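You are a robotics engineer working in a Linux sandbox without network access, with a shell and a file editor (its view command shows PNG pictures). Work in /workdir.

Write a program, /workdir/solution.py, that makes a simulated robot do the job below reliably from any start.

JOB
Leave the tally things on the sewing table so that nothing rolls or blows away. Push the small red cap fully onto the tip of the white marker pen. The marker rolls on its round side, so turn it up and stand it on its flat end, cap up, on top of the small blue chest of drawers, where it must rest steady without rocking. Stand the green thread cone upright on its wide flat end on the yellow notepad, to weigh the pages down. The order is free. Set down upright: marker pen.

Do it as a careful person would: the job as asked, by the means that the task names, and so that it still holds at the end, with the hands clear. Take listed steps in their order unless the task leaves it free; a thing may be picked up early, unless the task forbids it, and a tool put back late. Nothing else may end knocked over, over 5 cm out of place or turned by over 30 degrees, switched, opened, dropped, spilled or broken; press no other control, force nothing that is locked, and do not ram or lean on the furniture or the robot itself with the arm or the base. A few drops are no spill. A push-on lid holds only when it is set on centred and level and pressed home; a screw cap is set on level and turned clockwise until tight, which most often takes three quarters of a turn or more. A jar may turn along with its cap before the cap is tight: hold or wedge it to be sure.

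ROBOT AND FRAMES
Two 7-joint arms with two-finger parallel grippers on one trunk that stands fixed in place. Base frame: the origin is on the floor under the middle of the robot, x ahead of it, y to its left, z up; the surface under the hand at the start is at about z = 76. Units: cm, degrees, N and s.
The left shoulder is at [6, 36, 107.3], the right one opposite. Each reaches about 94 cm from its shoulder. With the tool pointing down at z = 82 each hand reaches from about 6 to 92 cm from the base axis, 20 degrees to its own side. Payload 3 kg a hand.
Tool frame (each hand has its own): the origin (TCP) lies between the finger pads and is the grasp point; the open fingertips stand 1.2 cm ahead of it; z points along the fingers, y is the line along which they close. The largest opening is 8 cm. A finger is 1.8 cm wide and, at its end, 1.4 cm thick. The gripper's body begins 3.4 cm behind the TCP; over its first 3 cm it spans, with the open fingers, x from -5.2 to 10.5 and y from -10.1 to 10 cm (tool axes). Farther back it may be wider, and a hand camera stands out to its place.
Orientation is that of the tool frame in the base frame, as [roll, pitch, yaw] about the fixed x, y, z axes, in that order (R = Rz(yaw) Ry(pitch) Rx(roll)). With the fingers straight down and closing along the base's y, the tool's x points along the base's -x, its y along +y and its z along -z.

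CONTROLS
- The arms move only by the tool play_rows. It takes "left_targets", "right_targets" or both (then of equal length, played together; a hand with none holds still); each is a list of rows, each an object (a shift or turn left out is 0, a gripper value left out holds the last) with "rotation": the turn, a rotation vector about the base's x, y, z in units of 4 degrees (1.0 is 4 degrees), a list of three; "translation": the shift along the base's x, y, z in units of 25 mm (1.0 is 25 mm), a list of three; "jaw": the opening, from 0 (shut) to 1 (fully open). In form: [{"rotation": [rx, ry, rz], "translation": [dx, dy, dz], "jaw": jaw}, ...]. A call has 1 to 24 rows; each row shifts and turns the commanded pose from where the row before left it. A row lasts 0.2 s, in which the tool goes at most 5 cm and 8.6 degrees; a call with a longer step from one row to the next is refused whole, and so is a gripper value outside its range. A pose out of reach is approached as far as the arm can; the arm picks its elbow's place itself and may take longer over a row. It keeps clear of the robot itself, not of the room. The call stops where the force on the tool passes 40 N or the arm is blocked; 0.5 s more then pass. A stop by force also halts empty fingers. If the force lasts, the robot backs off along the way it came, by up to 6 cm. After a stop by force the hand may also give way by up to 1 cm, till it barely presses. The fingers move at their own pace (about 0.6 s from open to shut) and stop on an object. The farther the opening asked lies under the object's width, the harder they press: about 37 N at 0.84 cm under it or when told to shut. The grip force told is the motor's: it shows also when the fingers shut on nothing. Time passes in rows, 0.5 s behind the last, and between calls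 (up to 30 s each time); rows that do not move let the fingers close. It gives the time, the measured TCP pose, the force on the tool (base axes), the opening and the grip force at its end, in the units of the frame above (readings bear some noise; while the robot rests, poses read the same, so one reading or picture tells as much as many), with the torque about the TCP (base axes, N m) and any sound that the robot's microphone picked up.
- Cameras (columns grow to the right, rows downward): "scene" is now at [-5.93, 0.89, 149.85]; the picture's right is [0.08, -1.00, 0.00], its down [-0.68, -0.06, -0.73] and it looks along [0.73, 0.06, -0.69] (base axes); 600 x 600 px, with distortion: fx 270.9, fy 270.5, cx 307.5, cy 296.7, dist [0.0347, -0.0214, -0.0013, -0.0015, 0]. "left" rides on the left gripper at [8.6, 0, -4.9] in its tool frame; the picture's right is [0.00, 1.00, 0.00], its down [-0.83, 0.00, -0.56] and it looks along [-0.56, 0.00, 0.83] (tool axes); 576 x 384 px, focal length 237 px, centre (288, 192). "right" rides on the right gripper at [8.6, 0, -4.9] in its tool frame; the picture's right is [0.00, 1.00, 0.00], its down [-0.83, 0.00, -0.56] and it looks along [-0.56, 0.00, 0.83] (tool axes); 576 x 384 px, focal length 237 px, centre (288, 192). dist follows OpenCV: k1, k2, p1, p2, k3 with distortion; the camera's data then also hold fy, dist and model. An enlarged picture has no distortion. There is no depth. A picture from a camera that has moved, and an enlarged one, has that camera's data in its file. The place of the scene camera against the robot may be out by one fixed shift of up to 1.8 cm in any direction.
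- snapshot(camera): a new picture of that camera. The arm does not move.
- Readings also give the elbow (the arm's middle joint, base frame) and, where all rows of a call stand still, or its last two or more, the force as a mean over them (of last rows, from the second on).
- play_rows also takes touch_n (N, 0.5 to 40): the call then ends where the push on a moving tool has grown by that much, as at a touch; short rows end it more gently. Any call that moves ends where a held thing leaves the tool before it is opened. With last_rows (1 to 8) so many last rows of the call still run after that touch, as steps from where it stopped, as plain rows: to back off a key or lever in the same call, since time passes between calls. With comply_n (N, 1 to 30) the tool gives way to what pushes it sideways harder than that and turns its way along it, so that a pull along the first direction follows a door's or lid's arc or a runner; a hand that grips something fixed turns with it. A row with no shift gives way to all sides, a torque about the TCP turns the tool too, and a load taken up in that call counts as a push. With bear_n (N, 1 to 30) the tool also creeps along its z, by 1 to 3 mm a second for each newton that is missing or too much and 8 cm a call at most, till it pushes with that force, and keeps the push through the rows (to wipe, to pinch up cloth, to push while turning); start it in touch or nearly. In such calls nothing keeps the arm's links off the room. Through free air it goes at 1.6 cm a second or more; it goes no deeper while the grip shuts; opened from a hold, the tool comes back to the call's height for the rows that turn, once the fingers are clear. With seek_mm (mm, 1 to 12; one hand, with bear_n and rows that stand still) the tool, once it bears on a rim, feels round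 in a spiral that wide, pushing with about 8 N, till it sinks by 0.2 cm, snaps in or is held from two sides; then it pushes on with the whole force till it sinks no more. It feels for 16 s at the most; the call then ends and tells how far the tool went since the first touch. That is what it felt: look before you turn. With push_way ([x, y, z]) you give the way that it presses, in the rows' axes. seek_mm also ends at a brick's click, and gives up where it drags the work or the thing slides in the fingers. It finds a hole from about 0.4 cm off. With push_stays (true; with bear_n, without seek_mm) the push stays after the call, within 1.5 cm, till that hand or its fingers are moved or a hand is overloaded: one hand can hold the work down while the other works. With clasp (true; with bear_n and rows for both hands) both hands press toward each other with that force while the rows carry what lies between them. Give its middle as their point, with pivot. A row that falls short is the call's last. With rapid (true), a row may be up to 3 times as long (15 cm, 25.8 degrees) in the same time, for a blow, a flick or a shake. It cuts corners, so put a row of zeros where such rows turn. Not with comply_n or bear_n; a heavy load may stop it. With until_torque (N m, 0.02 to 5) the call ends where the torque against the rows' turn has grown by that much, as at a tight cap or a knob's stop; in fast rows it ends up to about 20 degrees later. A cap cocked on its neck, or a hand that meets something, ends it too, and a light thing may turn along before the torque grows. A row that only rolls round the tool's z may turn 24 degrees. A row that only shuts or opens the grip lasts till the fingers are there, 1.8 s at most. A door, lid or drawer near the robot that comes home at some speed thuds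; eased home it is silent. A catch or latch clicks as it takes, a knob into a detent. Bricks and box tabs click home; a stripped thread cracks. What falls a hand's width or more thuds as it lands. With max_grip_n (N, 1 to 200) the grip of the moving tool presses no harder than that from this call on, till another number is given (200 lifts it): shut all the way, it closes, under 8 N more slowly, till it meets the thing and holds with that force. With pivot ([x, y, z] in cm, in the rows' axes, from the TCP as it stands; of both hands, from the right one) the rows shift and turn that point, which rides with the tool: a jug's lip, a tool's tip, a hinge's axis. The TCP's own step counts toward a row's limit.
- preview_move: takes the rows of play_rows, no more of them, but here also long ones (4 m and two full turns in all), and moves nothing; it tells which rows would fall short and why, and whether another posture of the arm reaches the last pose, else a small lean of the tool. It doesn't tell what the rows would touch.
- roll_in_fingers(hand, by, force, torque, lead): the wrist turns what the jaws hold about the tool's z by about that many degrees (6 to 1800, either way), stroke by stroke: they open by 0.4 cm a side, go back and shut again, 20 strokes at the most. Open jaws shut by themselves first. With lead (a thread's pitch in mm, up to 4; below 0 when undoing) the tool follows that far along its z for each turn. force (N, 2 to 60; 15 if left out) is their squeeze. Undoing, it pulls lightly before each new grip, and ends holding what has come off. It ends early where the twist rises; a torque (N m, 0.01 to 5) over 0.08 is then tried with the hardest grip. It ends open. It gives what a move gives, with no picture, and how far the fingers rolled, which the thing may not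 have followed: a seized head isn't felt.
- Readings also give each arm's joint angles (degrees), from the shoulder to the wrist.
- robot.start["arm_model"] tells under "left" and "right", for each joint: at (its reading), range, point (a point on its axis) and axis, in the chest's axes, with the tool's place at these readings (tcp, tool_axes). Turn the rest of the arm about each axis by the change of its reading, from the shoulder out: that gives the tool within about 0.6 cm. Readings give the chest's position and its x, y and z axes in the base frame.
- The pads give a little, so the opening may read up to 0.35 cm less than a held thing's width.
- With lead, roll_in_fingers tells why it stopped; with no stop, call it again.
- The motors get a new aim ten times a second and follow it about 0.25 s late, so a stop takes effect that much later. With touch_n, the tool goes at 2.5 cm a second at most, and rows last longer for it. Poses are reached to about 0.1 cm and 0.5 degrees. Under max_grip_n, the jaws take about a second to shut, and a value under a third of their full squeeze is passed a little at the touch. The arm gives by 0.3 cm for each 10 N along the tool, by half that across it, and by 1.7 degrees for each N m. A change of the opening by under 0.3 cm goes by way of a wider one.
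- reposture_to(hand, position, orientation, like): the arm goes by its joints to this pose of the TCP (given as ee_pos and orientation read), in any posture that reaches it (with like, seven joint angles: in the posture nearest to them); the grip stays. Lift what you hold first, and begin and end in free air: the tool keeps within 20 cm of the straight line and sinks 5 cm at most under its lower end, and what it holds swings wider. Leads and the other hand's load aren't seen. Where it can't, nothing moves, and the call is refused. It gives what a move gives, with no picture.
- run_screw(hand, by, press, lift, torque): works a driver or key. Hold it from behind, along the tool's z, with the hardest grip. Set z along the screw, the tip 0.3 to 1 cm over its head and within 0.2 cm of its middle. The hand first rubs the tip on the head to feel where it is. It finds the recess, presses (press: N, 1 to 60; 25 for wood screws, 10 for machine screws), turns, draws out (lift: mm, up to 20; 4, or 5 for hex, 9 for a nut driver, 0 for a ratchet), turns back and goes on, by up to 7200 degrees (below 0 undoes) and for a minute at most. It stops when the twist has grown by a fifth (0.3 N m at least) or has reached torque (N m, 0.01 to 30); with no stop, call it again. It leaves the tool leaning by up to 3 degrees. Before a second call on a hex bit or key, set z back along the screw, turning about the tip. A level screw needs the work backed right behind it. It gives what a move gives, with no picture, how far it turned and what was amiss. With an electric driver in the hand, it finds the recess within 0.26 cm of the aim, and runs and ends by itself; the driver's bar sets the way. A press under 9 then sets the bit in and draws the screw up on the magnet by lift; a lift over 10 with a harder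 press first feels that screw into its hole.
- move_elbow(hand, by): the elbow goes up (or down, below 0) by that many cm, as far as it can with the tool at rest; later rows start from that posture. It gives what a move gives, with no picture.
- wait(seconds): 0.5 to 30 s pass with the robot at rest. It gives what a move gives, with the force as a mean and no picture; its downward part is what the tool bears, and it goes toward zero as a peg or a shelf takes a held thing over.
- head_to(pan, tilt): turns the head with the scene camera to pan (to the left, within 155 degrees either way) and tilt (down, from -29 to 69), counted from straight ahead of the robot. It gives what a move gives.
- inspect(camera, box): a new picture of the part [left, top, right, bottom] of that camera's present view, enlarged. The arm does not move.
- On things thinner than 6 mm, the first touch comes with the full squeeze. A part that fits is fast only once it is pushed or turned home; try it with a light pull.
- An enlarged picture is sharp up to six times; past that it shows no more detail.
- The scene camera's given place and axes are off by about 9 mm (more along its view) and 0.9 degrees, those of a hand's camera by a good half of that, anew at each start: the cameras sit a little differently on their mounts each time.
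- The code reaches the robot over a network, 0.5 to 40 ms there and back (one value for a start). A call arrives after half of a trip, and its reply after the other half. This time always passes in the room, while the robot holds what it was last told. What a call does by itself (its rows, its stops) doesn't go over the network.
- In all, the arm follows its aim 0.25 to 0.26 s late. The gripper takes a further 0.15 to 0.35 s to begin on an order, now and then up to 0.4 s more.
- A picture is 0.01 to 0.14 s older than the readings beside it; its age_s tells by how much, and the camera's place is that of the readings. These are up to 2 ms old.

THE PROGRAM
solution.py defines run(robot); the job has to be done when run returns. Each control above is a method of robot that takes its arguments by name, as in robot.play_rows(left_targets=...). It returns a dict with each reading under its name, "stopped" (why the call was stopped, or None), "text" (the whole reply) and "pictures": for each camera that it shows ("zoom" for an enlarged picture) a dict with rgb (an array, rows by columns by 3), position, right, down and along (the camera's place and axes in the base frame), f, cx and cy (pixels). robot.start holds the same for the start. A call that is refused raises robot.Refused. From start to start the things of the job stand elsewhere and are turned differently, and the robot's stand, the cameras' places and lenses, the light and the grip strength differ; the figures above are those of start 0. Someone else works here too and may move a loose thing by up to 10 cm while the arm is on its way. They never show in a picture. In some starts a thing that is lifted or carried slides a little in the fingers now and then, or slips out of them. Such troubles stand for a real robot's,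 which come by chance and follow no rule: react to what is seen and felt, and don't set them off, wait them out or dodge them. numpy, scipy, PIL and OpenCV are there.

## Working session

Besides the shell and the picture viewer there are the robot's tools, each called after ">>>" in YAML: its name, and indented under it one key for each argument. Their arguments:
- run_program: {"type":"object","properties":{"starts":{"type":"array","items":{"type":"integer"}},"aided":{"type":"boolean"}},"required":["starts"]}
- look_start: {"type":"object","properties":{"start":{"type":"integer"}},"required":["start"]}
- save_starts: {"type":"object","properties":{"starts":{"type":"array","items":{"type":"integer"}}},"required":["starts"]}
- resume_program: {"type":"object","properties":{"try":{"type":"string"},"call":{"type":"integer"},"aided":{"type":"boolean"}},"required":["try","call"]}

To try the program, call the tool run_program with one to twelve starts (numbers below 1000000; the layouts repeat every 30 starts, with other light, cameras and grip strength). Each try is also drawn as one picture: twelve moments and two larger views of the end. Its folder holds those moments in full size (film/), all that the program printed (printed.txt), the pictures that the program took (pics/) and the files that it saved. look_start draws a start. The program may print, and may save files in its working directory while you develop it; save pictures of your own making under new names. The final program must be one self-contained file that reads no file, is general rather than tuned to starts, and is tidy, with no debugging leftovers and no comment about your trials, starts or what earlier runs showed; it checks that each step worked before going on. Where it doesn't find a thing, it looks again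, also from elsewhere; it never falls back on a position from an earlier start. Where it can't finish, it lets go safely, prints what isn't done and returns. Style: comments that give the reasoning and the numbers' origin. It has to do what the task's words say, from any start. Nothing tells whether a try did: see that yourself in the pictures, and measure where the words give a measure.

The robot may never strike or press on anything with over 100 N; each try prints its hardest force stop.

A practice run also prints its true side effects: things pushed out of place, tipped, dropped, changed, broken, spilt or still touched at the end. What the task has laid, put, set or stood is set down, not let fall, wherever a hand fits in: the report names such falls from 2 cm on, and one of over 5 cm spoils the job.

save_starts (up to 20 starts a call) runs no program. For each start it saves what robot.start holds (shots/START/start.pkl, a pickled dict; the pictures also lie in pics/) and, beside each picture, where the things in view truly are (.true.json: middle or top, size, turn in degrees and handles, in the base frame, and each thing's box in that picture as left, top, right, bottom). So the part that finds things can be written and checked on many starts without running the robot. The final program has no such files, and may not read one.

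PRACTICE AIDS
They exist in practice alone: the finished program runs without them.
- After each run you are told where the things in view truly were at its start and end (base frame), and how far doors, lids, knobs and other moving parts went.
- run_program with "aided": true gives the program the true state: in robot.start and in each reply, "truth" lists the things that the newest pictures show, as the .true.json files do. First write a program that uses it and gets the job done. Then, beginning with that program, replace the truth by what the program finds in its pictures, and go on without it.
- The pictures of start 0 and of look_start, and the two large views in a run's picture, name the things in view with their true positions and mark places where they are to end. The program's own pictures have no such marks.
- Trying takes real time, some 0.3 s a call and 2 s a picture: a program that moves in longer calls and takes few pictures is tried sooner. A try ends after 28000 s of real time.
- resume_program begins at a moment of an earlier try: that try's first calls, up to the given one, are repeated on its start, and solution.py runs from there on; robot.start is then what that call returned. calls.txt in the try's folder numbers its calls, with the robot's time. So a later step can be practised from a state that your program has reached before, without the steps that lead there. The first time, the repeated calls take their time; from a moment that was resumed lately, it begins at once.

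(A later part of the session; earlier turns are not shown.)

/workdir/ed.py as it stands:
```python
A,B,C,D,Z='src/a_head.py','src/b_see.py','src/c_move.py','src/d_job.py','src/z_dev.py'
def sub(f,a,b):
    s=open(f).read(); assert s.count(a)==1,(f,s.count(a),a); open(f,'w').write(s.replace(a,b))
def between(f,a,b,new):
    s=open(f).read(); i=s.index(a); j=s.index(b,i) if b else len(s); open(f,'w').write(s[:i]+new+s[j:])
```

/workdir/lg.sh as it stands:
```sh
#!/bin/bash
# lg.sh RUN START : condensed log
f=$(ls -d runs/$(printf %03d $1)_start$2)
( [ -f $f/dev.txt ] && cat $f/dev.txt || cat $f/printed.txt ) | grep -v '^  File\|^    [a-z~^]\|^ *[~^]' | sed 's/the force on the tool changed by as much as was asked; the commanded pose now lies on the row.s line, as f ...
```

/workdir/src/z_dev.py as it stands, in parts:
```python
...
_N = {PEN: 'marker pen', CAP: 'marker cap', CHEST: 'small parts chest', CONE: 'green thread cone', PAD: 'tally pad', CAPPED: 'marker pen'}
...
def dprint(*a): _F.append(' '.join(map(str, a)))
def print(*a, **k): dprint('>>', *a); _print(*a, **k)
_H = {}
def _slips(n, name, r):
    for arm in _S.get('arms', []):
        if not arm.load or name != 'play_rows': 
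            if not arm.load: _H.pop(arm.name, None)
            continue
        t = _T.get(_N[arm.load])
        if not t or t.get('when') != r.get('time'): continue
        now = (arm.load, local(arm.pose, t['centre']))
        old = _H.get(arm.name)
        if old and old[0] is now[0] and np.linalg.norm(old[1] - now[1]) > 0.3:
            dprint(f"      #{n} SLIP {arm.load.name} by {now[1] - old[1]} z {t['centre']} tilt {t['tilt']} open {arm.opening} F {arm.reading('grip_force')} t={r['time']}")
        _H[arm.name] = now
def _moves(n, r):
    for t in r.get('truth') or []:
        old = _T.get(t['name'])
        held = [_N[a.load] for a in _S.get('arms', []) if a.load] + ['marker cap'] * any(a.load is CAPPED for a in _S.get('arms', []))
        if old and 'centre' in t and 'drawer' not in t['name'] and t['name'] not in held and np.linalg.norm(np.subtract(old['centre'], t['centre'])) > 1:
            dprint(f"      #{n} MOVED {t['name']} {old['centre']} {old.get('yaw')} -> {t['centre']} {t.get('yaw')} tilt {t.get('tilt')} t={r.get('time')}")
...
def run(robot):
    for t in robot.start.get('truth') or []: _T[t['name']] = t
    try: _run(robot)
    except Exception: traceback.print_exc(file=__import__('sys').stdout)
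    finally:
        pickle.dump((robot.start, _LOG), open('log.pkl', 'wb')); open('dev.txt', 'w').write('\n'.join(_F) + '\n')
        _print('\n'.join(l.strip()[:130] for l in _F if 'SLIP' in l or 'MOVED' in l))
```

>>> run_program:
  starts: [3,5,14,6,7,8,9,10]
  aided: true

```text
start 3: the program ran to its end; ended at 182 s after 124 calls; force stops 0; side effects: none; picture: runs/017_start3/film.png
truly, at the start (base frame, cm): marker pen middle [61.9, 35.9, 76.9], turned 124.0 degrees; small parts chest middle [79.4, 24.6, 82.1], turned 80.0 degrees; green thread cone middle [59.2, -25.9, 82.0], turned 170.0 degrees; tally pad middle [78.5, -18.4, 76.4], turned 13.0 degrees; marker cap middle [58.0, 24.8, 78.3], turned 180.0 degrees; red thread cone middle [73.5, 1.0, 89.0], turned 180.0 degrees; upper parts drawer middle [79.5, 25.3, 83.7], slid to 0.0 (shut 0.0, open 11.0); handwheel middle [88.3, 24.5, 96.2], turned to 0.0 degrees (shut 0.0, open 360.0)
truly, at the end (base frame, cm): marker pen middle [79.5, 24.4, 94.3], turned 124.0 degrees; small parts chest middle [79.4, 24.6, 82.1], turned 80.0 degrees; green thread cone middle [79.1, -19.9, 82.8], turned 122.0 degrees; tally pad middle [78.5, -18.4, 76.4], turned 13.0 degrees; marker cap middle [79.3, 24.3, 99.3], turned 132.0 degrees; red thread cone middle [73.5, 1.0, 89.0], turned 180.0 degrees; upper parts drawer middle [79.5, 25.3, 83.7], slid to 0.0 (shut 0.0, open 11.0); handwheel middle [88.3, 24.5, 96.2], turned to 0.0 degrees (shut 0.0, open 360.0)
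truly, parts that move: upper parts drawer slides from 0 (shut) to 110 (open) mm: 0 at the start, 0 to 0 on the way, 0 at the end; handwheel turns from 0 (shut) to 360 (open) degrees: 0 at the start, 0 to 0 on the way, 0 at the end; reverse lever turns from 0 (shut) to 25 (open) degrees: -0 at the start, -0 to -0 on the way, -0 at the end; stitch length dial turns from -105 (shut) to 105 (open) degrees: -15 at the start, -15 to -15 on the way, -15 at the end; speed dial turns from -90 (shut) to 90 (open) degrees: 0 at the start, 0 to 0 on the way, 0 at the end; bobbin winder latch turns from -35 (shut) to 10 (open) degrees: -35 at the start, -35 to -35 on the way, -35 at the end; bobbin winder spindle turns from 0 (shut) to 360 (open) degrees: 0 at the start, 0 to 0 on the way, 0 at the end; lower parts drawer slides from 0 (shut) to 110 (open) mm: 0 at the start, 0 to 0 on the way, 0 at the end
Setback: the marker pen is no longer in the fingers.
Done.
#43 SLIP marker pen by [1.85 0.03 6.59] z [62.0, 36.2, 76.9] tilt 90 open 0.0 F 14.6 t=61.5
#115 MOVED binding strip [107.8, 26.0, 76.3] None -> [110.5, 26.0, 76.6] None tilt None t=None
#116 MOVED binding strip [110.5, 26.0, 76.6] None -> [107.8, 26.0, 76.3] None tilt None t=167.1
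#117 MOVED binding strip [110.5, 26.0, 76.6] None -> [107.8, 26.0, 76.3] None tilt None t=170.4
#118 MOVED binding strip [110.5, 26.0, 76.6] None -> [107.8, 26.0, 76.3] None tilt None t=171.9
#119 MOVED binding strip [110.5, 26.0, 76.6] None -> [107.8, 26.0, 76.3] None tilt None t=173.5
#120 MOVED binding strip [110.5, 26.0, 76.6] None -> [107.8, 26.0, 76.3] None tilt None t=175.4

start 5: the program ran to its end; ended at 214 s after 176 calls; force stops 0; side effects: none; picture: runs/017_start5/film.png
truly, at the start (base frame, cm): marker pen middle [61.8, 25.9, 76.9], turned 124.0 degrees; small parts chest middle [70.5, 8.1, 82.1], turned -1.0 degrees; green thread cone middle [60.0, -22.6, 82.0], turned -90.0 degrees; tally pad middle [85.7, -32.7, 76.4], turned 71.0 degrees; marker cap middle [58.0, 14.8, 78.3], turned -180.0 degrees; red thread cone middle [73.5, -9.0, 89.0], turned -180.0 degrees; handwheel middle [88.3, 14.5, 96.2], turned to 0.0 degrees (shut 0.0, open 360.0); bobbin winder latch middle [93.3, 11.9, 102.0], turned to -35.0 degrees (shut -35.0, open 10.0); stitch length dial middle [96.5, 20.7, 92.8], turned to -15.0 degrees (shut -105.0, open 105.0); reverse lever middle [96.2, 21.1, 86.8], turned to -0.0 degrees (shut 0.0, open 25.0)
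truly, at the end (base frame, cm): marker pen middle [56.5, 30.1, 82.1], turned 19.0 degrees; small parts chest middle [70.5, 8.1, 82.1], turned -1.0 degrees; green thread cone middle [86.6, -33.1, 82.8], turned -150.0 degrees; tally pad middle [85.7, -32.7, 76.4], turned 71.0 degrees; red thread cone middle [73.5, -9.0, 89.0], turned -180.0 degrees; marker cap middle [68.3, 24.0, 76.9], turned -92.0 degrees; handwheel middle [88.3, 14.5, 96.2], turned to 0.0 degrees (shut 0.0, open 360.0); bobbin winder latch middle [93.3, 11.9, 102.0], turned to -35.0 degrees (shut -35.0, open 10.0); stitch length dial middle [96.5, 20.7, 92.8], turned to -15.0 degrees (shut -105.0, open 105.0)
truly, parts that move: handwheel turns from 0 (shut) to 360 (open) degrees: 0 at the start, 0 to 0 on the way, 0 at the end; bobbin winder latch turns from -35 (shut) to 10 (open) degrees: -35 at the start, -35 to -35 on the way, -35 at the end; stitch length dial turns from -105 (shut) to 105 (open) degrees: -15 at the start, -15 to -15 on the way, -15 at the end; reverse lever turns from 0 (shut) to 25 (open) degrees: -0 at the start, -0 to -0 on the way, -0 at the end; lower parts drawer slides from 0 (shut) to 110 (open) mm: 0 at the start, 0 to 0 on the way, 0 at the end; upper parts drawer slides from 0 (shut) to 110 (open) mm: 0 at the start, 0 to 0 on the way, 0 at the end; power switch turns from -40 (shut) to 40 (open) degrees: 40 at the start, 40 to 40 on the way, 40 at the end
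3.13 -0.02 -3.23] z [68.3, 24.0, 76.9] tilt 90 open 7.95 F 0.0 t=115.7
#92 SLIP cap by [-2.3   0.41 -3.58] z [68.3, 24.0, 76.9] tilt 90 open 7.95 F 0.0 t=116.8
#93 SLIP cap by [-1.39  0.33 -3.68] z [68.3, 24.0, 76.9] tilt 90 open 7.95 F 0.1 t=117.9
#94 SLIP cap by [-0.62  0.59 -3.61] z [68.3, 24.0, 76.9] tilt 90 open 7.95 F 0.1 t=119.1
#97 SLIP cap by [ 0.68 -0.6   3.63] z [68.3, 24.0, 76.9] tilt 90 open 7.95 F 0.1 t=121.3
#98 SLIP cap by [ 1.46 -0.48  3.78] z [68.3, 24.0, 76.9] tilt 90 open 7.95 F 0.2 t=122.5
#99 SLIP cap by [ 2.13 -0.13  3.47] z [68.3, 24.0, 76.9] tilt 90 open 7.95 F 0.0 t=123.6
#100 SLIP cap by [ 3.02 -0.21  3.25] z [68.3, 24.0, 76.9] tilt 90 open 7.95 F 0.0 t=124.8
#104 SLIP cap by [-3.02  0.22 -3.27] z [68.3, 24.0, 76.9] tilt 90 open 7.95 F 0.1 t=126.7
#105 SLIP cap by [-2.19  0.05 -3.43] z [68.3, 24.0, 76.9] tilt 90 open 7.95 F 0.1 t=127.8
#106 SLIP cap by [-1.44  0.49 -3.67] z [68.3, 24.0, 76.9] tilt 90 open 7.95 F 0.1 t=129.0
#107 SLIP cap by [-0.42  0.56 -3.59] z [68.3, 24.0, 76.9] tilt 90 open 7.95 F 0.1 t=130.2
#110 SLIP cap by [ 0.47 -0.6   3.56] z [68.3, 24.0, 76.9] tilt 90 open 7.95 F 0.1 t=132.7
#111 SLIP cap by [ 1.39 -0.42  3.58] z [68.3, 24.0, 76.9] tilt 90 open 7.95 F 0.1 t=133.8
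#112 SLIP cap by [ 2.13 -0.33  3.45] z [68.3, 24.0, 76.9] tilt 90 open 7.95 F 0.1 t=135.1
#113 SLIP cap by [3.21 0.14 3.4 ] z [68.3, 24.0, 76.9] tilt 90 open 7.95 F 0.1 t=136.2
#117 SLIP cap by [-3.26 -0.02 -3.4 ] z [68.3, 24.0, 76.9] tilt 90 open 7.95 F 0.1 t=138.0
#118 SLIP cap by [-2.07  0.15 -3.48] z [68.3, 24.0, 76.9] tilt 90 open 7.95 F 0.0 t=139.2
#119 SLIP cap by [-1.23  0.48 -3.51] z [68.3, 24.0, 76.9] tilt 90 open 7.95 F 0.1 t=140.3
#120 SLIP cap by [-0.66  0.8  -3.41] z [68.3, 24.0, 76.9] tilt 90 open 7.95 F 0.0 t=141.4
#124 SLIP cap by [ 2.31 -1.93 -2.02] z [68.3, 24.0, 76.9] tilt 90 open 7.95 F 0.0 t=144.4
#125 SLIP cap by [ 2.15 -1.94 -1.99] z [68.3, 24.0, 76.9] tilt 90 open 7.95 F 0.0 t=145.5
#126 MOVED marker pen [68.4, 26.2, 82.1] -112.0 -> [69.4, 32.7, 76.9] 167.0 tilt 90 t=146.8
#126 SLIP cap by [ 2.23 -1.8  -1.99] z [68.3, 24.0, 76.9] tilt 90 open 7.95 F 0.2 t=146.8
#127 SLIP cap by [ 2.16 -1.94 -1.96] z [68.3, 24.0, 76.9] tilt 90 open 7.95 F 0.0 t=147.9
#130 SLIP cap by [ 3.83  0.14 -2.28] z [68.3, 24.0, 76.9] tilt 90 open 7.95 F 0.0 t=151.6
#131 SLIP cap by [ 0.66 -0.11 -0.42] z [68.3, 24.0, 76.9] tilt 90 open 7.95 F 0.0 t=153.0
#147 MOVED binding strip [107.7, 16.1, 76.3] None -> [110.5, 16.0, 76.6] None tilt None t=179.6

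start 14: the program ran to its end; ended at 289 s after 180 calls; force stops 0; side effects: marker/cap on the floor; picture: runs/017_start14/film.png
truly, at the start (base frame, cm): marker pen middle [18.3, 69.1, 76.9], turned 169.0 degrees; small parts chest middle [38.7, 61.9, 82.1], turned -128.0 degrees; green thread cone middle [58.3, 23.3, 82.0], turned -122.0 degrees; tally pad middle [76.5, 42.9, 76.4], turned -21.0 degrees; marker cap middle [23.5, 58.6, 78.3], turned -135.0 degrees; handwheel middle [45.1, 79.7, 96.2], turned to 0.0 degrees (shut 0.0, open 360.0); upper parts drawer middle [38.2, 61.3, 83.7], slid to 0.0 (shut 0.0, open 11.0); stitch length dial middle [46.6, 89.9, 92.8], turned to -15.0 degrees (shut -105.0, open 105.0); power switch middle [23.8, 87.2, 68.2], turned to 40.0 degrees (shut -40.0, open 40.0)
truly, at the end (base frame, cm): marker pen middle [21.1, 74.0, 82.1], turned -93.0 degrees; small parts chest middle [38.7, 61.9, 82.1], turned -128.0 degrees; green thread cone middle [76.2, 41.6, 82.8], turned -62.0 degrees; tally pad middle [76.5, 42.9, 76.4], turned -21.0 degrees; red thread cone middle [51.3, 52.7, 89.0], turned -135.0 degrees
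truly, parts that move: handwheel turns from 0 (shut) to 360 (open) degrees: 0 at the start, 0 to 0 on the way, 0 at the end; upper parts drawer slides from 0 (shut) to 110 (open) mm: 0 at the start, 0 to 0 on the way, 0 at the end; stitch length dial turns from -105 (shut) to 105 (open) degrees: -15 at the start, -15 to -15 on the way, -15 at the end; power switch turns from -40 (shut) to 40 (open) degrees: 40 at the start, 40 to 40 on the way, 40 at the end; lower parts drawer slides from 0 (shut) to 110 (open) mm: 0 at the start, 0 to 0 on the way, 0 at the end; reverse lever turns from 0 (shut) to 25 (open) degrees: -0 at the start, -0 to -0 on the way, -0 at the end; bobbin winder latch turns from -35 (shut) to 10 (open) degrees: -35 at the start, -35 to -35 on the way, -35 at the end
Setback: the cap does not show in the fingers as it should.
Setback: no hand can take the cap where it has to go.
Setback: no hand can take the cap where it has to go.
Setback: no hand can take the cap where it has to go.
Setback: no hand can take the cap where it has to go.
Setback: no hand can take the cap where it has to go.
Setback: no hand can take the cap where it has to go.
Setback: no hand can take the cap where it has to go.
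Setback: no hand can take the cap where it has to go.
Setback: no hand can take the cap where it has to go.
Setback: no hand can take the cap where it has to go.
While looking for the cap: there is no free way for the right hand.
While looking for the cap: there is no free way for the left hand.
While looking for the cap: there is no free way for the left hand.
Setback: the cap is nowhere to be seen on the table.
Not done: the marker does not stand capped on the chest.
#19 MOVED binding strip [57.7, 94.6, 76.3] None -> [57.5, 96.3, 76.3] None tilt None t=27.2
#20 MOVED binding strip [57.5, 96.3, 76.3] None -> [57.7, 94.6, 76.3] None tilt None t=28.3
#21 MOVED binding strip [57.5, 96.3, 76.3] None -> [57.7, 94.6, 76.3] None tilt None t=29.0
#22 MOVED binding strip [57.5, 96.3, 76.3] None -> [57.7, 94.6, 76.3] None tilt None t=None

start 6: the program ran to its end; ended at 158 s after 112 calls; force stops 0; side effects: none; picture: runs/017_start6/film.png
truly, at the start (base frame, cm): marker pen middle [66.9, 25.9, 76.9], turned 124.0 degrees; small parts chest middle [82.9, 10.3, 82.1], turned 5.0 degrees; green thread cone middle [62.8, -33.6, 82.0], turned -168.0 degrees; tally pad middle [86.7, -31.6, 76.4], turned 180.0 degrees; red thread cone middle [78.5, -9.0, 89.0], turned 180.0 degrees; marker cap middle [63.0, 14.8, 78.3], turned 180.0 degrees
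truly, at the end (base frame, cm): marker pen middle [83.7, 9.9, 94.3], turned -106.0 degrees; small parts chest middle [82.9, 10.3, 82.1], turned 5.0 degrees; green thread cone middle [86.6, -30.4, 82.8], turned 132.0 degrees; tally pad middle [86.7, -31.6, 76.4], turned 180.0 degrees; red thread cone middle [78.5, -9.0, 89.0], turned 180.0 degrees; marker cap middle [83.8, 9.8, 99.3], turned -130.0 degrees
truly, parts that move: handwheel turns from 0 (shut) to 360 (open) degrees: 0 at the start, 0 to 0 on the way, 0 at the end; reverse lever turns from 0 (shut) to 25 (open) degrees: -0 at the start, -0 to -0 on the way, -0 at the end; stitch length dial turns from -105 (shut) to 105 (open) degrees: -15 at the start, -15 to -15 on the way, -15 at the end; bobbin winder latch turns from -35 (shut) to 10 (open) degrees: -35 at the start, -35 to -35 on the way, -35 at the end; power switch turns from -40 (shut) to 40 (open) degrees: 40 at the start, 40 to 40 on the way, 40 at the end; speed dial turns from -90 (shut) to 90 (open) degrees: 0 at the start, 0 to 0 on the way, 0 at the end
t None t=143.0
#100 MOVED binding strip [115.5, 16.0, 76.6] None -> [118.0, 16.6, 76.2] None tilt None t=143.0
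#101 MOVED binding strip [118.0, 16.6, 76.2] None -> [112.7, 16.0, 76.3] None tilt None t=143.7
#101 MOVED binding strip [118.0, 16.6, 76.2] None -> [113.7, 17.4, 76.3] None tilt None t=143.7
#101 MOVED binding strip [118.0, 16.6, 76.2] None -> [115.5, 16.0, 76.6] None tilt None t=143.7
#101 MOVED binding strip [118.0, 16.6, 76.2] None -> [116.4, 17.6, 76.2] None tilt None t=143.7
#102 MOVED binding strip [118.0, 16.6, 76.2] None -> [112.7, 16.0, 76.3] None tilt None t=None
#102 MOVED binding strip [118.0, 16.6, 76.2] None -> [113.7, 17.4, 76.3] None tilt None t=None
#102 MOVED binding strip [118.0, 16.6, 76.2] None -> [115.5, 16.0, 76.6] None tilt None t=None
#102 MOVED binding strip [118.0, 16.6, 76.2] None -> [115.2, 16.4, 76.3] None tilt None t=None
#102 MOVED binding strip [118.0, 16.6, 76.2] None -> [116.4, 17.6, 76.2] None tilt None t=None
#103 MOVED binding strip [116.4, 17.6, 76.2] None -> [112.7, 16.0, 76.3] None tilt None t=None
#103 MOVED binding strip [116.4, 17.6, 76.2] None -> [113.7, 17.4, 76.3] None tilt None t=None
#103 MOVED binding strip [116.4, 17.6, 76.2] None -> [115.5, 16.0, 76.6] None tilt None t=None
#103 MOVED binding strip [116.4, 17.6, 76.2] None -> [115.2, 16.4, 76.3] None tilt None t=None
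#104 MOVED binding strip [115.2, 16.4, 76.3] None -> [112.7, 16.0, 76.3] None tilt None t=145.4
#104 MOVED binding strip [115.2, 16.4, 76.3] None -> [113.7, 17.4, 76.3] None tilt None t=145.4
#105 MOVED binding strip [115.2, 16.4, 76.3] None -> [112.7, 16.0, 76.3] None tilt None t=148.9
#105 MOVED binding strip [115.2, 16.4, 76.3] None -> [113.7, 17.4, 76.3] None tilt None t=148.9
#106 MOVED binding strip [115.2, 16.4, 76.3] None -> [112.7, 16.0, 76.3] None tilt None t=150.2
#106 MOVED binding strip [115.2, 16.4, 76.3] None -> [113.7, 17.4, 76.3] None tilt None t=150.2
#107 MOVED binding strip [115.2, 16.4, 76.3] None -> [112.7, 16.0, 76.3] None tilt None t=151.8
#107 MOVED binding strip [115.2, 16.4, 76.3] None -> [113.7, 17.4, 76.3] None tilt None t=151.8
#108 MOVED binding strip [115.2, 16.4, 76.3] None -> [112.7, 16.0, 76.3] None tilt None t=153.7
#108 MOVED binding strip [115.2, 16.4, 76.3] None -> [113.7, 17.4, 76.3] None tilt None t=153.7
#109 MOVED binding strip [113.7, 17.4, 76.3] None -> [112.7, 16.0, 76.3] None tilt None t=None
#110 MOVED binding strip [113.7, 17.4, 76.3] None -> [112.7, 16.0, 76.3] None tilt None t=None

start 7: the program ran to its end; ended at 182 s after 132 calls; force stops 0; side effects: none; picture: runs/017_start7/film.png
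truly, at the start (base frame, cm): marker pen middle [61.8, 25.9, 76.9], turned 124.0 degrees; small parts chest middle [80.4, 26.8, 82.1], turned -19.0 degrees; green thread cone middle [55.3, -21.8, 82.0], turned -85.0 degrees; tally pad middle [77.4, -36.1, 76.4], turned 98.0 degrees; red thread cone middle [73.5, -9.0, 89.0], turned -180.0 degrees; handwheel middle [88.3, 14.5, 96.2], turned to 0.0 degrees (shut 0.0, open 360.0); speed dial middle [93.9, 18.6, 103.7], turned to 0.0 degrees (shut -90.0, open 90.0); bobbin winder latch middle [93.3, 11.9, 102.0], turned to -35.0 degrees (shut -35.0, open 10.0); marker cap middle [58.0, 14.8, 78.3], turned -180.0 degrees; bobbin winder spindle middle [96.5, 12.4, 101.4], turned to 0.0 degrees (shut 0.0, open 360.0); stitch length dial middle [96.5, 20.7, 92.8], turned to -15.0 degrees (shut -105.0, open 105.0); reverse lever middle [96.2, 21.1, 86.8], turned to -0.0 degrees (shut 0.0, open 25.0)
truly, at the end (base frame, cm): marker pen middle [80.8, 26.7, 94.3], turned 120.0 degrees; small parts chest middle [80.4, 26.8, 82.1], turned -19.0 degrees; green thread cone middle [78.6, -36.0, 82.8], turned -130.0 degrees; tally pad middle [77.4, -36.1, 76.4], turned 98.0 degrees; marker cap middle [80.6, 26.6, 99.3], turned 132.0 degrees; red thread cone middle [73.5, -9.0, 89.0], turned -180.0 degrees; handwheel middle [88.3, 14.5, 96.2], turned to 0.0 degrees (shut 0.0, open 360.0); speed dial middle [93.9, 18.6, 103.7], turned to 0.0 degrees (shut -90.0, open 90.0); bobbin winder latch middle [93.3, 11.9, 102.0], turned to -35.0 degrees (shut -35.0, open 10.0); bobbin winder spindle middle [96.5, 12.4, 101.4], turned to 0.0 degrees (shut 0.0, open 360.0); stitch length dial middle [96.5, 20.7, 92.8], turned to -15.0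 degrees (shut -105.0, open 105.0)
truly, parts that move: handwheel turns from 0 (shut) to 360 (open) degrees: 0 at the start, 0 to 0 on the way, 0 at the end; speed dial turns from -90 (shut) to 90 (open) degrees: 0 at the start, 0 to 0 on the way, 0 at the end; bobbin winder latch turns from -35 (shut) to 10 (open) degrees: -35 at the start, -35 to -35 on the way, -35 at the end; bobbin winder spindle turns from 0 (shut) to 360 (open) degrees: 0 at the start, 0 to 0 on the way, 0 at the end; stitch length dial turns from -105 (shut) to 105 (open) degrees: -15 at the start, -15 to -15 on the way, -15 at the end; reverse lever turns from 0 (shut) to 25 (open) degrees: -0 at the start, -0 to -0 on the way, -0 at the end; lower parts drawer slides from 0 (shut) to 110 (open) mm: 0 at the start, 0 to 0 on the way, 0 at the end; upper parts drawer slides from 0 (shut) to 110 (open) mm: 0 at the start, 0 to 0 on the way, 0 at the end
Done.
#117 MOVED binding strip [107.7, 16.1, 76.3] None -> [108.7, 17.4, 76.3] None tilt None t=160.9
#118 MOVED binding strip [108.7, 17.4, 76.3] None -> [107.7, 16.1, 76.3] None tilt None t=161.7
#119 MOVED binding strip [108.7, 17.4, 76.3] None -> [107.7, 16.1, 76.3] None tilt None t=None
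#120 MOVED binding strip [108.7, 17.4, 76.3] None -> [107.7, 16.1, 76.3] None tilt None t=None
#121 MOVED binding strip [108.7, 17.4, 76.3] None -> [107.7, 16.1, 76.3] None tilt None t=162.6
#122 MOVED binding strip [108.7, 17.4, 76.3] None -> [107.7, 16.1, 76.3] None tilt None t=166.2
#123 MOVED binding strip [108.7, 17.4, 76.3] None -> [107.7, 16.1, 76.3] None tilt None t=167.7
#124 MOVED binding strip [108.7, 17.4, 76.3] None -> [107.7, 16.1, 76.3] None tilt None t=169.2
#125 MOVED binding strip [108.7, 17.4, 76.3] None -> [107.7, 16.1, 76.3] None tilt None t=171.1

start 8: the program ran to its end; ended at 161 s after 113 calls; force stops 0; side effects: none; picture: runs/017_start8/film.png
truly, at the start (base frame, cm): marker pen middle [61.9, 30.9, 76.9], turned 124.0 degrees; small parts chest middle [75.6, 13.1, 82.1], turned -67.0 degrees; green thread cone middle [58.7, -22.5, 82.0], turned 165.0 degrees; tally pad middle [78.3, -21.9, 76.4], turned 174.0 degrees; red thread cone middle [73.5, -4.0, 89.0], turned 180.0 degrees; marker cap middle [58.0, 19.8, 78.3], turned 180.0 degrees; upper parts drawer middle [75.9, 12.4, 83.7], slid to 0.0 (shut 0.0, open 11.0); handwheel middle [88.3, 19.5, 96.2], turned to 0.0 degrees (shut 0.0, open 360.0); lower parts drawer middle [75.9, 12.4, 77.9], slid to 0.0 (shut 0.0, open 11.0)
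truly, at the end (base frame, cm): marker pen middle [75.6, 12.9, 94.3], turned -89.0 degrees; small parts chest middle [75.6, 13.1, 82.1], turned -67.0 degrees; green thread cone middle [78.1, -21.0, 82.8], turned 120.0 degrees; tally pad middle [78.3, -21.9, 76.4], turned 174.0 degrees; red thread cone middle [73.5, -4.0, 89.0], turned 180.0 degrees; marker cap middle [75.7, 12.8, 99.3], turned -145.0 degrees; upper parts drawer middle [75.9, 12.4, 83.7], slid to 0.0 (shut 0.0, open 11.0); handwheel middle [88.3, 19.5, 96.2], turned to 0.0 degrees (shut 0.0, open 360.0); lower parts drawer middle [75.9, 12.4, 77.9], slid to 0.0 (shut 0.0, open 11.0); bobbin winder latch middle [93.3, 16.9, 102.0], turned to -35.0 degrees (shut -35.0, open 10.0)
truly, parts that move: upper parts drawer slides from 0 (shut) to 110 (open) mm: 0 at the start, 0 to 0 on the way, 0 at the end; handwheel turns from 0 (shut) to 360 (open) degrees: 0 at the start, 0 to 0 on the way, 0 at the end; lower parts drawer slides from 0 (shut) to 110 (open) mm: 0 at the start, 0 to 0 on the way, 0 at the end; stitch length dial turns from -105 (shut) to 105 (open) degrees: -15 at the start, -15 to -15 on the way, -15 at the end; reverse lever turns from 0 (shut) to 25 (open) degrees: -0 at the start, -0 to -0 on the way, -0 at the end; power switch turns from -40 (shut) to 40 (open) degrees: 40 at the start, 40 to 40 on the way, 40 at the end; bobbin winder latch turns from -35 (shut) to 10 (open) degrees: -35 at the start, -35 to -35 on the way, -35 at the end; speed dial turns from -90 (shut) to 90 (open) degrees: 0 at the start, 0 to 0 on the way, 0 at the end
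Done.
#101 MOVED binding strip [108.7, 22.4, 76.3] None -> [107.7, 21.0, 76.3] None tilt None t=145.7
#101 MOVED binding strip [108.7, 22.4, 76.3] None -> [110.5, 21.0, 76.6] None tilt None t=145.7
#102 MOVED binding strip [110.5, 21.0, 76.6] None -> [107.7, 21.0, 76.3] None tilt None t=146.4
#102 MOVED binding strip [110.5, 21.0, 76.6] None -> [108.7, 22.4, 76.3] None tilt None t=146.4
#103 MOVED binding strip [110.5, 21.0, 76.6] None -> [107.7, 21.0, 76.3] None tilt None t=None
#103 MOVED binding strip [110.5, 21.0, 76.6] None -> [108.7, 22.4, 76.3] None tilt None t=None
#104 MOVED binding strip [108.7, 22.4, 76.3] None -> [107.7, 21.0, 76.3] None tilt None t=None

start 9: the program ran to its end; ended at 166 s after 110 calls; force stops 0; side effects: none; picture: runs/017_start9/film.png
truly, at the start (base frame, cm): marker pen middle [66.9, 30.9, 76.9], turned 124.0 degrees; small parts chest middle [85.0, 15.0, 82.1], turned -16.0 degrees; green thread cone middle [63.2, -25.9, 82.0], turned 117.0 degrees; tally pad middle [84.0, -24.2, 76.4], turned 16.0 degrees; marker cap middle [63.0, 19.8, 78.3], turned 180.0 degrees; red thread cone middle [78.5, -4.0, 89.0], turned 180.0 degrees
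truly, at the end (base frame, cm): marker pen middle [84.7, 14.9, 94.3], turned -154.0 degrees; small parts chest middle [85.0, 15.0, 82.1], turned -16.0 degrees; green thread cone middle [83.7, -26.0, 82.8], turned 87.0 degrees; tally pad middle [84.0, -24.2, 76.4], turned 16.0 degrees; marker cap middle [84.6, 14.8, 99.3], turned 115.0 degrees; red thread cone middle [78.5, -4.0, 89.0], turned 180.0 degrees
truly, parts that move: handwheel turns from 0 (shut) to 360 (open) degrees: 0 at the start, 0 to 0 on the way, 0 at the end; reverse lever turns from 0 (shut) to 25 (open) degrees: -0 at the start, -0 to -0 on the way, -0 at the end; stitch length dial turns from -105 (shut) to 105 (open) degrees: -15 at the start, -15 to -15 on the way, -15 at the end; bobbin winder latch turns from -35 (shut) to 10 (open) degrees: -35 at the start, -35 to -35 on the way, -35 at the end; power switch turns from -40 (shut) to 40 (open) degrees: 40 at the start, 40 to 40 on the way, 40 at the end; bobbin winder spindle turns from 0 (shut) to 360 (open) degrees: 0 at the start, 0 to 0 on the way, 0 at the end; upper parts drawer slides from 0 (shut) to 110 (open) mm: 0 at the start, 0 to 0 on the way, 0 at the end; lower parts drawer slides from 0 (shut) to 110 (open) mm: 0 at the start, 0 to 0 on the way, 0 at the end
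Done.
#96 MOVED binding strip [113.7, 22.4, 76.3] None -> [112.7, 21.0, 76.3] None tilt None t=145.3
#96 MOVED binding strip [113.7, 22.4, 76.3] None -> [115.2, 21.4, 76.3] None tilt None t=145.3
#96 MOVED binding strip [113.7, 22.4, 76.3] None -> [115.5, 21.0, 76.6] None tilt None t=145.3
#96 MOVED binding strip [113.7, 22.4, 76.3] None -> [116.4, 22.6, 76.2] None tilt None t=145.3
#97 MOVED binding strip [116.4, 22.6, 76.2] None -> [112.7, 21.0, 76.3] None tilt None t=146.4
#97 MOVED binding strip [116.4, 22.6, 76.2] None -> [113.7, 22.4, 76.3] None tilt None t=146.4
#97 MOVED binding strip [116.4, 22.6, 76.2] None -> [115.5, 21.0, 76.6] None tilt None t=146.4
#97 MOVED binding strip [116.4, 22.6, 76.2] None -> [115.2, 21.4, 76.3] None tilt None t=146.4
#97 MOVED binding strip [116.4, 22.6, 76.2] None -> [118.0, 21.6, 76.2] None tilt None t=146.4
#98 MOVED binding strip [118.0, 21.6, 76.2] None -> [112.7, 21.0, 76.3] None tilt None t=147.2
#98 MOVED binding strip [118.0, 21.6, 76.2] None -> [113.7, 22.4, 76.3] None tilt None t=147.2
#98 MOVED binding strip [118.0, 21.6, 76.2] None -> [115.5, 21.0, 76.6] None tilt None t=147.2
#98 MOVED binding strip [118.0, 21.6, 76.2] None -> [115.2, 21.4, 76.3] None tilt None t=147.2
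#98 MOVED binding strip [118.0, 21.6, 76.2] None -> [116.4, 22.6, 76.2] None tilt None t=147.2
#99 MOVED binding strip [118.0, 21.6, 76.2] None -> [112.7, 21.0, 76.3] None tilt None t=None
#99 MOVED binding strip [118.0, 21.6, 76.2] None -> [113.7, 22.4, 76.3] None tilt None t=None
#99 MOVED binding strip [118.0, 21.6, 76.2] None -> [115.5, 21.0, 76.6] None tilt None t=None
#99 MOVED binding strip [118.0, 21.6, 76.2] None -> [115.2, 21.4, 76.3] None tilt None t=None
#99 MOVED binding strip [118.0, 21.6, 76.2] None -> [116.4, 22.6, 76.2] None tilt None t=None
#100 MOVED binding strip [118.0, 21.6, 76.2] None -> [112.7, 21.0, 76.3] None tilt None t=None
#100 MOVED binding strip [118.0, 21.6, 76.2] None -> [115.5, 21.0, 76.6] None tilt None t=None
#101 MOVED binding strip [115.5, 21.0, 76.6] None -> [112.7, 21.0, 76.3] None tilt None t=149.0
#102 MOVED binding strip [115.5, 21.0, 76.6] None -> [112.7, 21.0, 76.3] None tilt None t=152.5
#103 MOVED binding strip [115.5, 21.0, 76.6] None -> [112.7, 21.0, 76.3] None tilt None t=154.0
#104 MOVED binding strip [115.5, 21.0, 76.6] None -> [112.7, 21.0, 76.3] None tilt None t=155.5
#105 MOVED binding strip [115.5, 21.0, 76.6] None -> [112.7, 21.0, 76.3] None tilt None t=157.6

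start 10: the program ran to its end; ended at 185 s after 130 calls; force stops 0; side effects: none; picture: runs/017_start10/film.png
truly, at the start (base frame, cm): marker pen middle [66.9, 30.9, 76.9], turned 124.0 degrees; small parts chest middle [83.9, 12.3, 82.1], turned 8.0 degrees; green thread cone middle [60.7, -22.1, 82.0], turned 121.0 degrees; tally pad middle [91.4, -25.0, 76.4], turned -81.0 degrees; red thread cone middle [78.5, -4.0, 89.0], turned 180.0 degrees; marker cap middle [63.0, 19.8, 78.3], turned 180.0 degrees
truly, at the end (base frame, cm): marker pen middle [84.1, 11.9, 94.3], turned -88.0 degrees; small parts chest middle [83.9, 12.3, 82.1], turned 8.0 degrees; green thread cone middle [90.2, -25.1, 82.8], turned 47.0 degrees; tally pad middle [91.4, -25.0, 76.4], turned -81.0 degrees; red thread cone middle [78.5, -4.0, 89.0], turned 180.0 degrees; marker cap middle [84.2, 11.9, 99.3], turned -123.0 degrees
truly, parts that move: bobbin winder latch turns from -35 (shut) to 10 (open) degrees: -35 at the start, -35 to -35 on the way, -35 at the end; handwheel turns from 0 (shut) to 360 (open) degrees: 0 at the start, 0 to 0 on the way, 0 at the end; upper parts drawer slides from 0 (shut) to 110 (open) mm: 0 at the start, 0 to 0 on the way, 0 at the end; lower parts drawer slides from 0 (shut) to 110 (open) mm: 0 at the start, 0 to 0 on the way, 0 at the end; reverse lever turns from 0 (shut) to 25 (open) degrees: -0 at the start, -0 to -0 on the way, -0 at the end; stitch length dial turns from -105 (shut) to 105 (open) degrees: -15 at the start, -15 to -15 on the way, -15 at the end; power switch turns from -40 (shut) to 40 (open) degrees: 40 at the start, 40 to 40 on the way, 40 at the end; bobbin winder spindle turns from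 0 (shut) to 360 (open) degrees: 0 at the start, 0 to 0 on the way, 0 at the end
 t=164.8
#116 MOVED binding strip [113.7, 22.4, 76.3] None -> [112.7, 21.0, 76.3] None tilt None t=165.9
#116 MOVED binding strip [113.7, 22.4, 76.3] None -> [115.5, 21.0, 76.6] None tilt None t=165.9
#117 MOVED binding strip [115.5, 21.0, 76.6] None -> [112.7, 21.0, 76.3] None tilt None t=167.0
#117 MOVED binding strip [115.5, 21.0, 76.6] None -> [113.7, 22.4, 76.3] None tilt None t=167.0
#117 MOVED binding strip [115.5, 21.0, 76.6] None -> [116.4, 22.6, 76.2] None tilt None t=167.0
#118 MOVED binding strip [116.4, 22.6, 76.2] None -> [112.7, 21.0, 76.3] None tilt None t=168.1
#118 MOVED binding strip [116.4, 22.6, 76.2] None -> [113.7, 22.4, 76.3] None tilt None t=168.1
#118 MOVED binding strip [116.4, 22.6, 76.2] None -> [115.5, 21.0, 76.6] None tilt None t=168.1
#119 MOVED binding strip [116.4, 22.6, 76.2] None -> [112.7, 21.0, 76.3] None tilt None t=169.0
#119 MOVED binding strip [116.4, 22.6, 76.2] None -> [113.7, 22.4, 76.3] None tilt None t=169.0
#119 MOVED binding strip [116.4, 22.6, 76.2] None -> [115.5, 21.0, 76.6] None tilt None t=169.0
#119 MOVED binding strip [116.4, 22.6, 76.2] None -> [118.0, 21.6, 76.2] None tilt None t=169.0
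#120 MOVED binding strip [118.0, 21.6, 76.2] None -> [112.7, 21.0, 76.3] None tilt None t=None
#120 MOVED binding strip [118.0, 21.6, 76.2] None -> [113.7, 22.4, 76.3] None tilt None t=None
#120 MOVED binding strip [118.0, 21.6, 76.2] None -> [115.5, 21.0, 76.6] None tilt None t=None
#121 MOVED binding strip [115.5, 21.0, 76.6] None -> [112.7, 21.0, 76.3] None tilt None t=None
#121 MOVED binding strip [115.5, 21.0, 76.6] None -> [113.7, 22.4, 76.3] None tilt None t=None
#122 MOVED binding strip [115.5, 21.0, 76.6] None -> [112.7, 21.0, 76.3] None tilt None t=171.0
#122 MOVED binding strip [115.5, 21.0, 76.6] None -> [113.7, 22.4, 76.3] None tilt None t=171.0
#123 MOVED binding strip [115.5, 21.0, 76.6] None -> [112.7, 21.0, 76.3] None tilt None t=174.5
#123 MOVED binding strip [115.5, 21.0, 76.6] None -> [113.7, 22.4, 76.3] None tilt None t=174.5
#124 MOVED binding strip [115.5, 21.0, 76.6] None -> [112.7, 21.0, 76.3] None tilt None t=176.0
#124 MOVED binding strip [115.5, 21.0, 76.6] None -> [113.7, 22.4, 76.3] None tilt None t=176.0
#125 MOVED binding strip [115.5, 21.0, 76.6] None -> [112.7, 21.0, 76.3] None tilt None t=177.5
#125 MOVED binding strip [115.5, 21.0, 76.6] None -> [113.7, 22.4, 76.3] None tilt None t=177.5
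#126 MOVED binding strip [115.5, 21.0, 76.6] None -> [112.7, 21.0, 76.3] None tilt None t=179.4
```

```bash
cd /workdir && python3 - <<'EOF'
from ed import *
sub(Z,"if old and 'centre' in t and 'drawer' not in t['name']","if old and t['name'] in _N.values()")
sub(Z,"""_print('\\n'.join(l.strip()[:130] for l in _F if 'SLIP' in l or 'MOVED' in l))""","""_print('\\n'.join([l.strip()[:110] for l in _F if 'SLIP' in l or 'MOVED' in l][:4]))""")
sub(Z,"def print(*a, **k): dprint('>>', *a); _print(*a, **k)","_P = set()\ndef print(*a, **k):\n    dprint('>>', *a)\n    if a not in _P: _P.add(a); _print(*a, **k)")
sub(Z,"        if not arm.load or name != 'play_rows': ","        if not arm.load or name != 'play_rows' or arm.opening > 7:")
EOF
sed -i "s/| grep -v '^  File/| grep -v 'binding strip' | grep -v '^  File/" lg.sh; ./lg.sh 17 3 170 | sed -n '/plan.*marker pen/,$p' | grep -v ' look ' | head -24; echo;  ./lg.sh 17 5 170| grep -v ' look \|SLIP.*open 7.95' | sed -n '/plan.* cap/,$p' | head -40; ./lg.sh 17 5 | grep SLIP | head -3
```

```text
 #31 plan 2.7s left marker pen [(34, -18), (34, -12), (34, -12), (34, -18), (22, -12), (34, -5)]
 #32 travel 0.1s left #0 [ 60.16 34.65 91. 34.19 0. -18. ] q [ -4 10 4 137 -32 21 64] t=48.5
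 #34 focus 0.3s marker pen True [-0.08 -0.14] tilt 90.0/90 at [61.9, 35.9, 76.9]
 #34 plan 1.9s left marker pen [(34, -18), (34, -12), (34, -18), (34, -12), (22, -12), (22, -12)]
 #35 travel 0.0s left #0 [ 60.29 34.71 84.18 34.32 0. -18. ] q [ 0 20 -2 135 -43 14 74] t=52.4
 #36 focus 0.3s marker pen True [-0. -0.09] tilt 90.0/90 at [61.9, 35.9, 76.9]
 #38 focus 0.2s marker pen True [-0.15 -0.15] tilt 90.0/90 at [61.9, 35.9, 76.9]
 #42 check_hold 0.1s marker pen along 5.88 off [ 0.24 -0.01 0.74] ang 71.7 0.7 clipy -0.23 open 1.68 [-0.03 -0.02 -0.04] tilt 89.7/90 at [61.7, 36.0, 79.3]
#42 take 5.8s 
 #43 SLIP marker pen by [1.85 0.03 6.59] z [62.0, 36.2, 76.9] tilt 90 open 0.0 F 14.6 t=61.5
>> Setback: the marker pen is no longer in the fingers.
 #47 give_up_load 0.4s 
#47 recover 0.4s 
 #47 plan 2.0s left marker pen [(34, -18), (34, -12), (34, -18), (34, -12), (22, -12), (22, -12)]
 #48 travel 0.0s left #0 [ 60.47 35.08 91. 33.9 0. -18. ] q [ -4 10 4 137 -32 21 62] t=70.4
 #50 focus 0.3s marker pen True [-0.02 -0.08] tilt 90.0/90 at [62.0, 36.2, 76.9]
 #50 plan 2.0s left marker pen [(34, -18), (34, -12), (34, -18), (34, -12), (22, -12), (22, -12)]
 #51 travel 0.0s left #0 [ 60.44 35.07 84.18 33.99 0. -18. ] q [ 0 20 -2 135 -43 14 73] t=74.3
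 #52 focus 0.3s marker pen True [ 0.02 -0.09] tilt 90.0/90 at [62.0, 36.2, 76.9]
 #54 focus 0.3s marker pen True [-0.03 -0.11] tilt 90.0/90 at [62.0, 36.2, 76.9]
 #58 check_hold 0.1s marker pen along 5.88 off [ 0.25 -0.01 0.75] ang 71.6 -0.0 clipy 0.13 open 1.61 [-0.02 -0.09 -0.07] tilt 89.6/90 at [61.9, 36.4, 79.4]
#58 take 5.1s 
 #65 travel 0.1s left #0 [59.42 39.01 84.38 90. -0.02 71.6 ] q [-51 43 31 112 46 72 37] t=90.4
 #66 check_hold 0.1s marker pen along 5.88 off [ 0.26 -0.03 0.77] ang 71.4 0.1 clipy 0.12 open 1.61 [-0.02 -0.09 0.08] tilt 0.4/0 at [59.4, 38.5, 84.7]

 #61 plan 2.1s left cap [(120, 60), (120, 45), (105, 60), (135, 45), (135, 60), (-60, -35)]
 #62 travel 0.1s left #0 [ 54.84 20.15 91. 120. 0. 60. ] q [-30 10 40 143 108 40 29] t=85.9
 #64 focus 0.7s cap True [ 0.11 -0.09 0.05] tilt 0.0/0 at [58.0, 14.8, 78.3]
 #64 plan 1.5s left cap [(120, 60), (120, 45), (135, 45), (135, 60), (105, 60), (-60, -35)]
 #65 travel 0.1s left #0 [ 55.08 20.13 82.8 120. 0. 60. ] q [-29 27 36 138 112 37 14] t=89.6
 #66 focus 0.7s cap True [ 0.04 -0.03 0.05] tilt 0.0/0 at [58.0, 14.8, 78.3]
 #68 focus 0.6s cap True [ 0.04 -0.04 0.05] tilt 0.0/0 at [58.0, 14.8, 78.3]
 #72 check_hold 0.1s cap along 3.33 off [-0.02 0.02 -0.03] ang 60.1 0.1 clipy 0.45 open 1.67 [ 0.01 -0.07 0.01] tilt 0.2/0 at [57.9, 14.8, 80.7]
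#72 take 6.0s 
 #74 SLIP cap by [-1.4 0.05 0.75] z [57.9, 14.9, 88.0] tilt 1 open 1.65 F 24.4 t=100.4
#79 travel 0.1s left #0 [ 68.47 25.99 93.58 120. 0.05 60.13] q [-31 25 35 120 84 37 47] t=105.8
#81 check_hold 0.5s cap along 4.76 off [0.02 0. 0.02] ang 58.7 -0.1 clipy 0.39 open 1.64 [ 0.09 -0.11 0.16] tilt 1.5/1 at [68.4, 25.8, 91.0]
#81 focus 0.2s marker pen False n/a
 #87 travel 0.1s left #0 [ 67.41 25.52 103. 25.5 0. 15. ] q [-14 24 26 92 -2 78 37] t=113.7
#90 peer 0.9s 
#94 travel 0.1s left #0 [68.39 26.15 95.01 75. -0.07 58.71] q [-28 38 28 95 39 76 54] t=119.1
#96 check_hold 0.5s cap along 4.73 off [ 0.15 -0.05 0.25] ang 58.7 -0.1 clipy 0.49 open 7.95 [-0.15 1.58 15.73] tilt 0.3/90 at [68.3, 24.0, 76.9]
#96 focus 0.2s marker pen False n/a
 #100 travel 0.1s left #0 [ 67.34 25.63 103. 25.5 0. 15. ] q [-14 24 26 92 -2 78 37] t=124.8
#103 peer 0.7s 
#107 travel 0.1s left #0 [68.37 26.31 94.98 75. -0.07 58.69] q [-28 39 28 94 39 77 54] t=130.2
#109 check_hold 0.5s cap along 4.71 off [ 0.22 -0.06 0.36] ang 58.8 -0.2 clipy 0.65 open 7.95 [-0.21 1.71 15.67] tilt 0.4/90 at [68.3, 24.0, 76.9]
#109 focus 0.2s marker pen False n/a
 #113 travel 0.1s left #0 [ 67.31 25.52 103. 25.5 0. 15. ] q [-14 24 26 92 -2 78 37] t=136.2
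#116 peer 0.7s 
#120 travel 0.1s left #0 [68.46 26.5 94.96 75. -0.15 58.75] q [-29 39 28 94 39 77 54] t=141.4
#122 check_hold 0.5s cap along 4.72 off [ 0.27 -0.02 0.44] ang 58.8 -0.2 clipy 0.67 open 7.95 [-0.05 1.8 15.76] tilt 0.4/90 at [68.3, 24.0, 76.9]
#122 focus 0.2s marker pen False n/a
>> Setback: the cap could not be lined up with the pen.
 #123 check_hold 0.5s cap along 4.72 off [ 0.28 -0.01 0.47] ang 58.8 -0.2 clipy 0.67 open 7.95 [-0.06 1.77 15.76] tilt 0.5/90 at [68.3, 24.0, 76.9]
 #126 MOVED marker pen [68.4, 26.2, 82.1] -112.0 -> [69.4, 32.7, 76.9] 167.0 tilt 90 t=146.8
 #127 travel 0.0s left #0 [60.66 26.31 83.22 75. -0.21 58.81] q [-30 40 27 111 42 64 40] t=147.9
 #131 STOP stopped in row 4 (left hand): TOUCH []
 #137 give_up_load 0.6s 
#137 recover 1.5s 
 #138 travel 0.1s left #0 [ 59.53 25.7 103. 25.5 0. 15. ] q [-20 10 30 112 4 72 34] t=163.4
#141 peer 1.8s 
 #141 plan 2.1s left marker pen [(-103, -18), (-103, -25), (-91, -18), (-103, -18), (-115, -18), (-103, -12)]
 #142 travel 0.1s left #0 [ 69.62 34.36 91. -102.88 0. -18. ] q [ -41 37 44 104 -10 53 -100] t=171.8
 #144 focus 0.2s marker pen True [-0.05 0.] tilt 90.0/90 at [69.4, 32.7, 76.9]
 #74 SLIP cap by [-1.4 0.05 0.75] z [57.9, 14.9, 88.0] tilt 1 open 1.65 F 24.4 t=100.4
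 #82 SLIP cap by [-11.26 0.25 11.41] z [68.3, 24.0, 76.9] tilt 90 open 7.95 F 0.1 t=108.4
 #83 SLIP cap by [ 0.7 -0.89 3.17] z [68.3, 24.0, 76.9] tilt 90 open 7.95 F 0.1 t=109.6
```

```bash
cd /workdir && ./lg.sh 17 14 170 | grep -v ' look ' | sed -n '/plan.* cap/,$p' | head -32
```

```text
 #30 plan 1.0s left cap [(165, 60), (150, 60), (150, 30), (150, 45)]
 #31 travel 0.1s left #0 [ 17.63 60.32 91. 165. 0. 60. ] q [-137 -16 42 167 65 80 20] t=42.7
 #33 focus 0.8s cap True [-0.1 -0.04 0.05] tilt 0.0/0 at [23.5, 58.6, 78.3]
 #33 plan 1.1s left cap [(165, 60), (150, 60), (135, 30), (150, 30), (150, 45)]
 #34 travel 0.0s left #0 [ 17.43 60.25 82.8 165. 0. 60. ] q [-140 11 44 164 61 57 12] t=46.3
 #35 focus 0.9s cap True [-0.03 -0.08 0.05] tilt 0.0/0 at [23.5, 58.6, 78.3]
 #37 focus 0.8s cap True [ 0.02 -0.07 0.05] tilt 0.0/0 at [23.5, 58.6, 78.3]
 #41 check_hold 0.1s cap along 3.22 off [-0.04 0.04 -0.06] ang 59.8 0.0 clipy 0.46 open 1.66 [ 0.03 -0.12 0.02] tilt 0.1/0 at [23.5, 58.6, 80.9]
#41 take 5.0s 
#46 travel 4.4s left #0 [ 21.13 73.91 93.47 105. 0.03 59.81] q [-125 30 48 117 8 94 32] t=66.0
#48 check_hold 0.5s cap along 3.23 off [-0.04 0.04 -0.06] ang 59.8 0.0 clipy 0.46 open 1.66 [ 0.01 -0.1 0.05] tilt 0.4/0 at [21.0, 73.8, 92.5]
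#48 focus 0.0s marker pen False n/a
 #49 STOP None ['heard: thud']
 #50 STOP None ['heard: thud, thud']
 #52 travel 0.1s left #0 [ 20.68 72.89 103. 70. 0. 15. ] q [-122 -23 51 138 17 74 -14] t=71.3
#54 peer 0.5s 
#57 travel 0.1s left #0 [21.11 74.05 93.48 90. 0.04 59.84] q [-121 35 50 112 -2 101 28] t=76.0
>> Setback: the cap does not show in the fingers as it should.
 #66 STOP stopped in row 8 (left hand): TOUCH []
 #72 give_up_load 2.0s 
#72 recover 2.1s 
 #73 travel 0.1s left #0 [ 20.19 73.28 103. 45. 0. 15. ] q [-122 -24 52 139 12 71 -35] t=102.8
#76 peer 1.3s 
 #80 travel 1.9s left #0 [ 61.59 47.16 103. 95. 0.] q [-118 -66 82 112 65 89 44] t=116.1
#82 peer 2.3s 
 #85 travel 1.7s left #0 [ 20.68 75.8 103. 45. 0.] q [-118 -26 47 144 22 58 -42] t=128.3
#87 peer 3.2s 
 #88 travel 0.0s left #0 [ 26.48 65.74 103. 70. 0. 15. ] q [-115 -36 53 143 28 78 -11] t=131.9
#90 peer 0.8s 
 #90 plan 0.1s left cap []
 #90 plan 0.1s right cap []
>> Setback: no hand can take the cap where it has to go.
```

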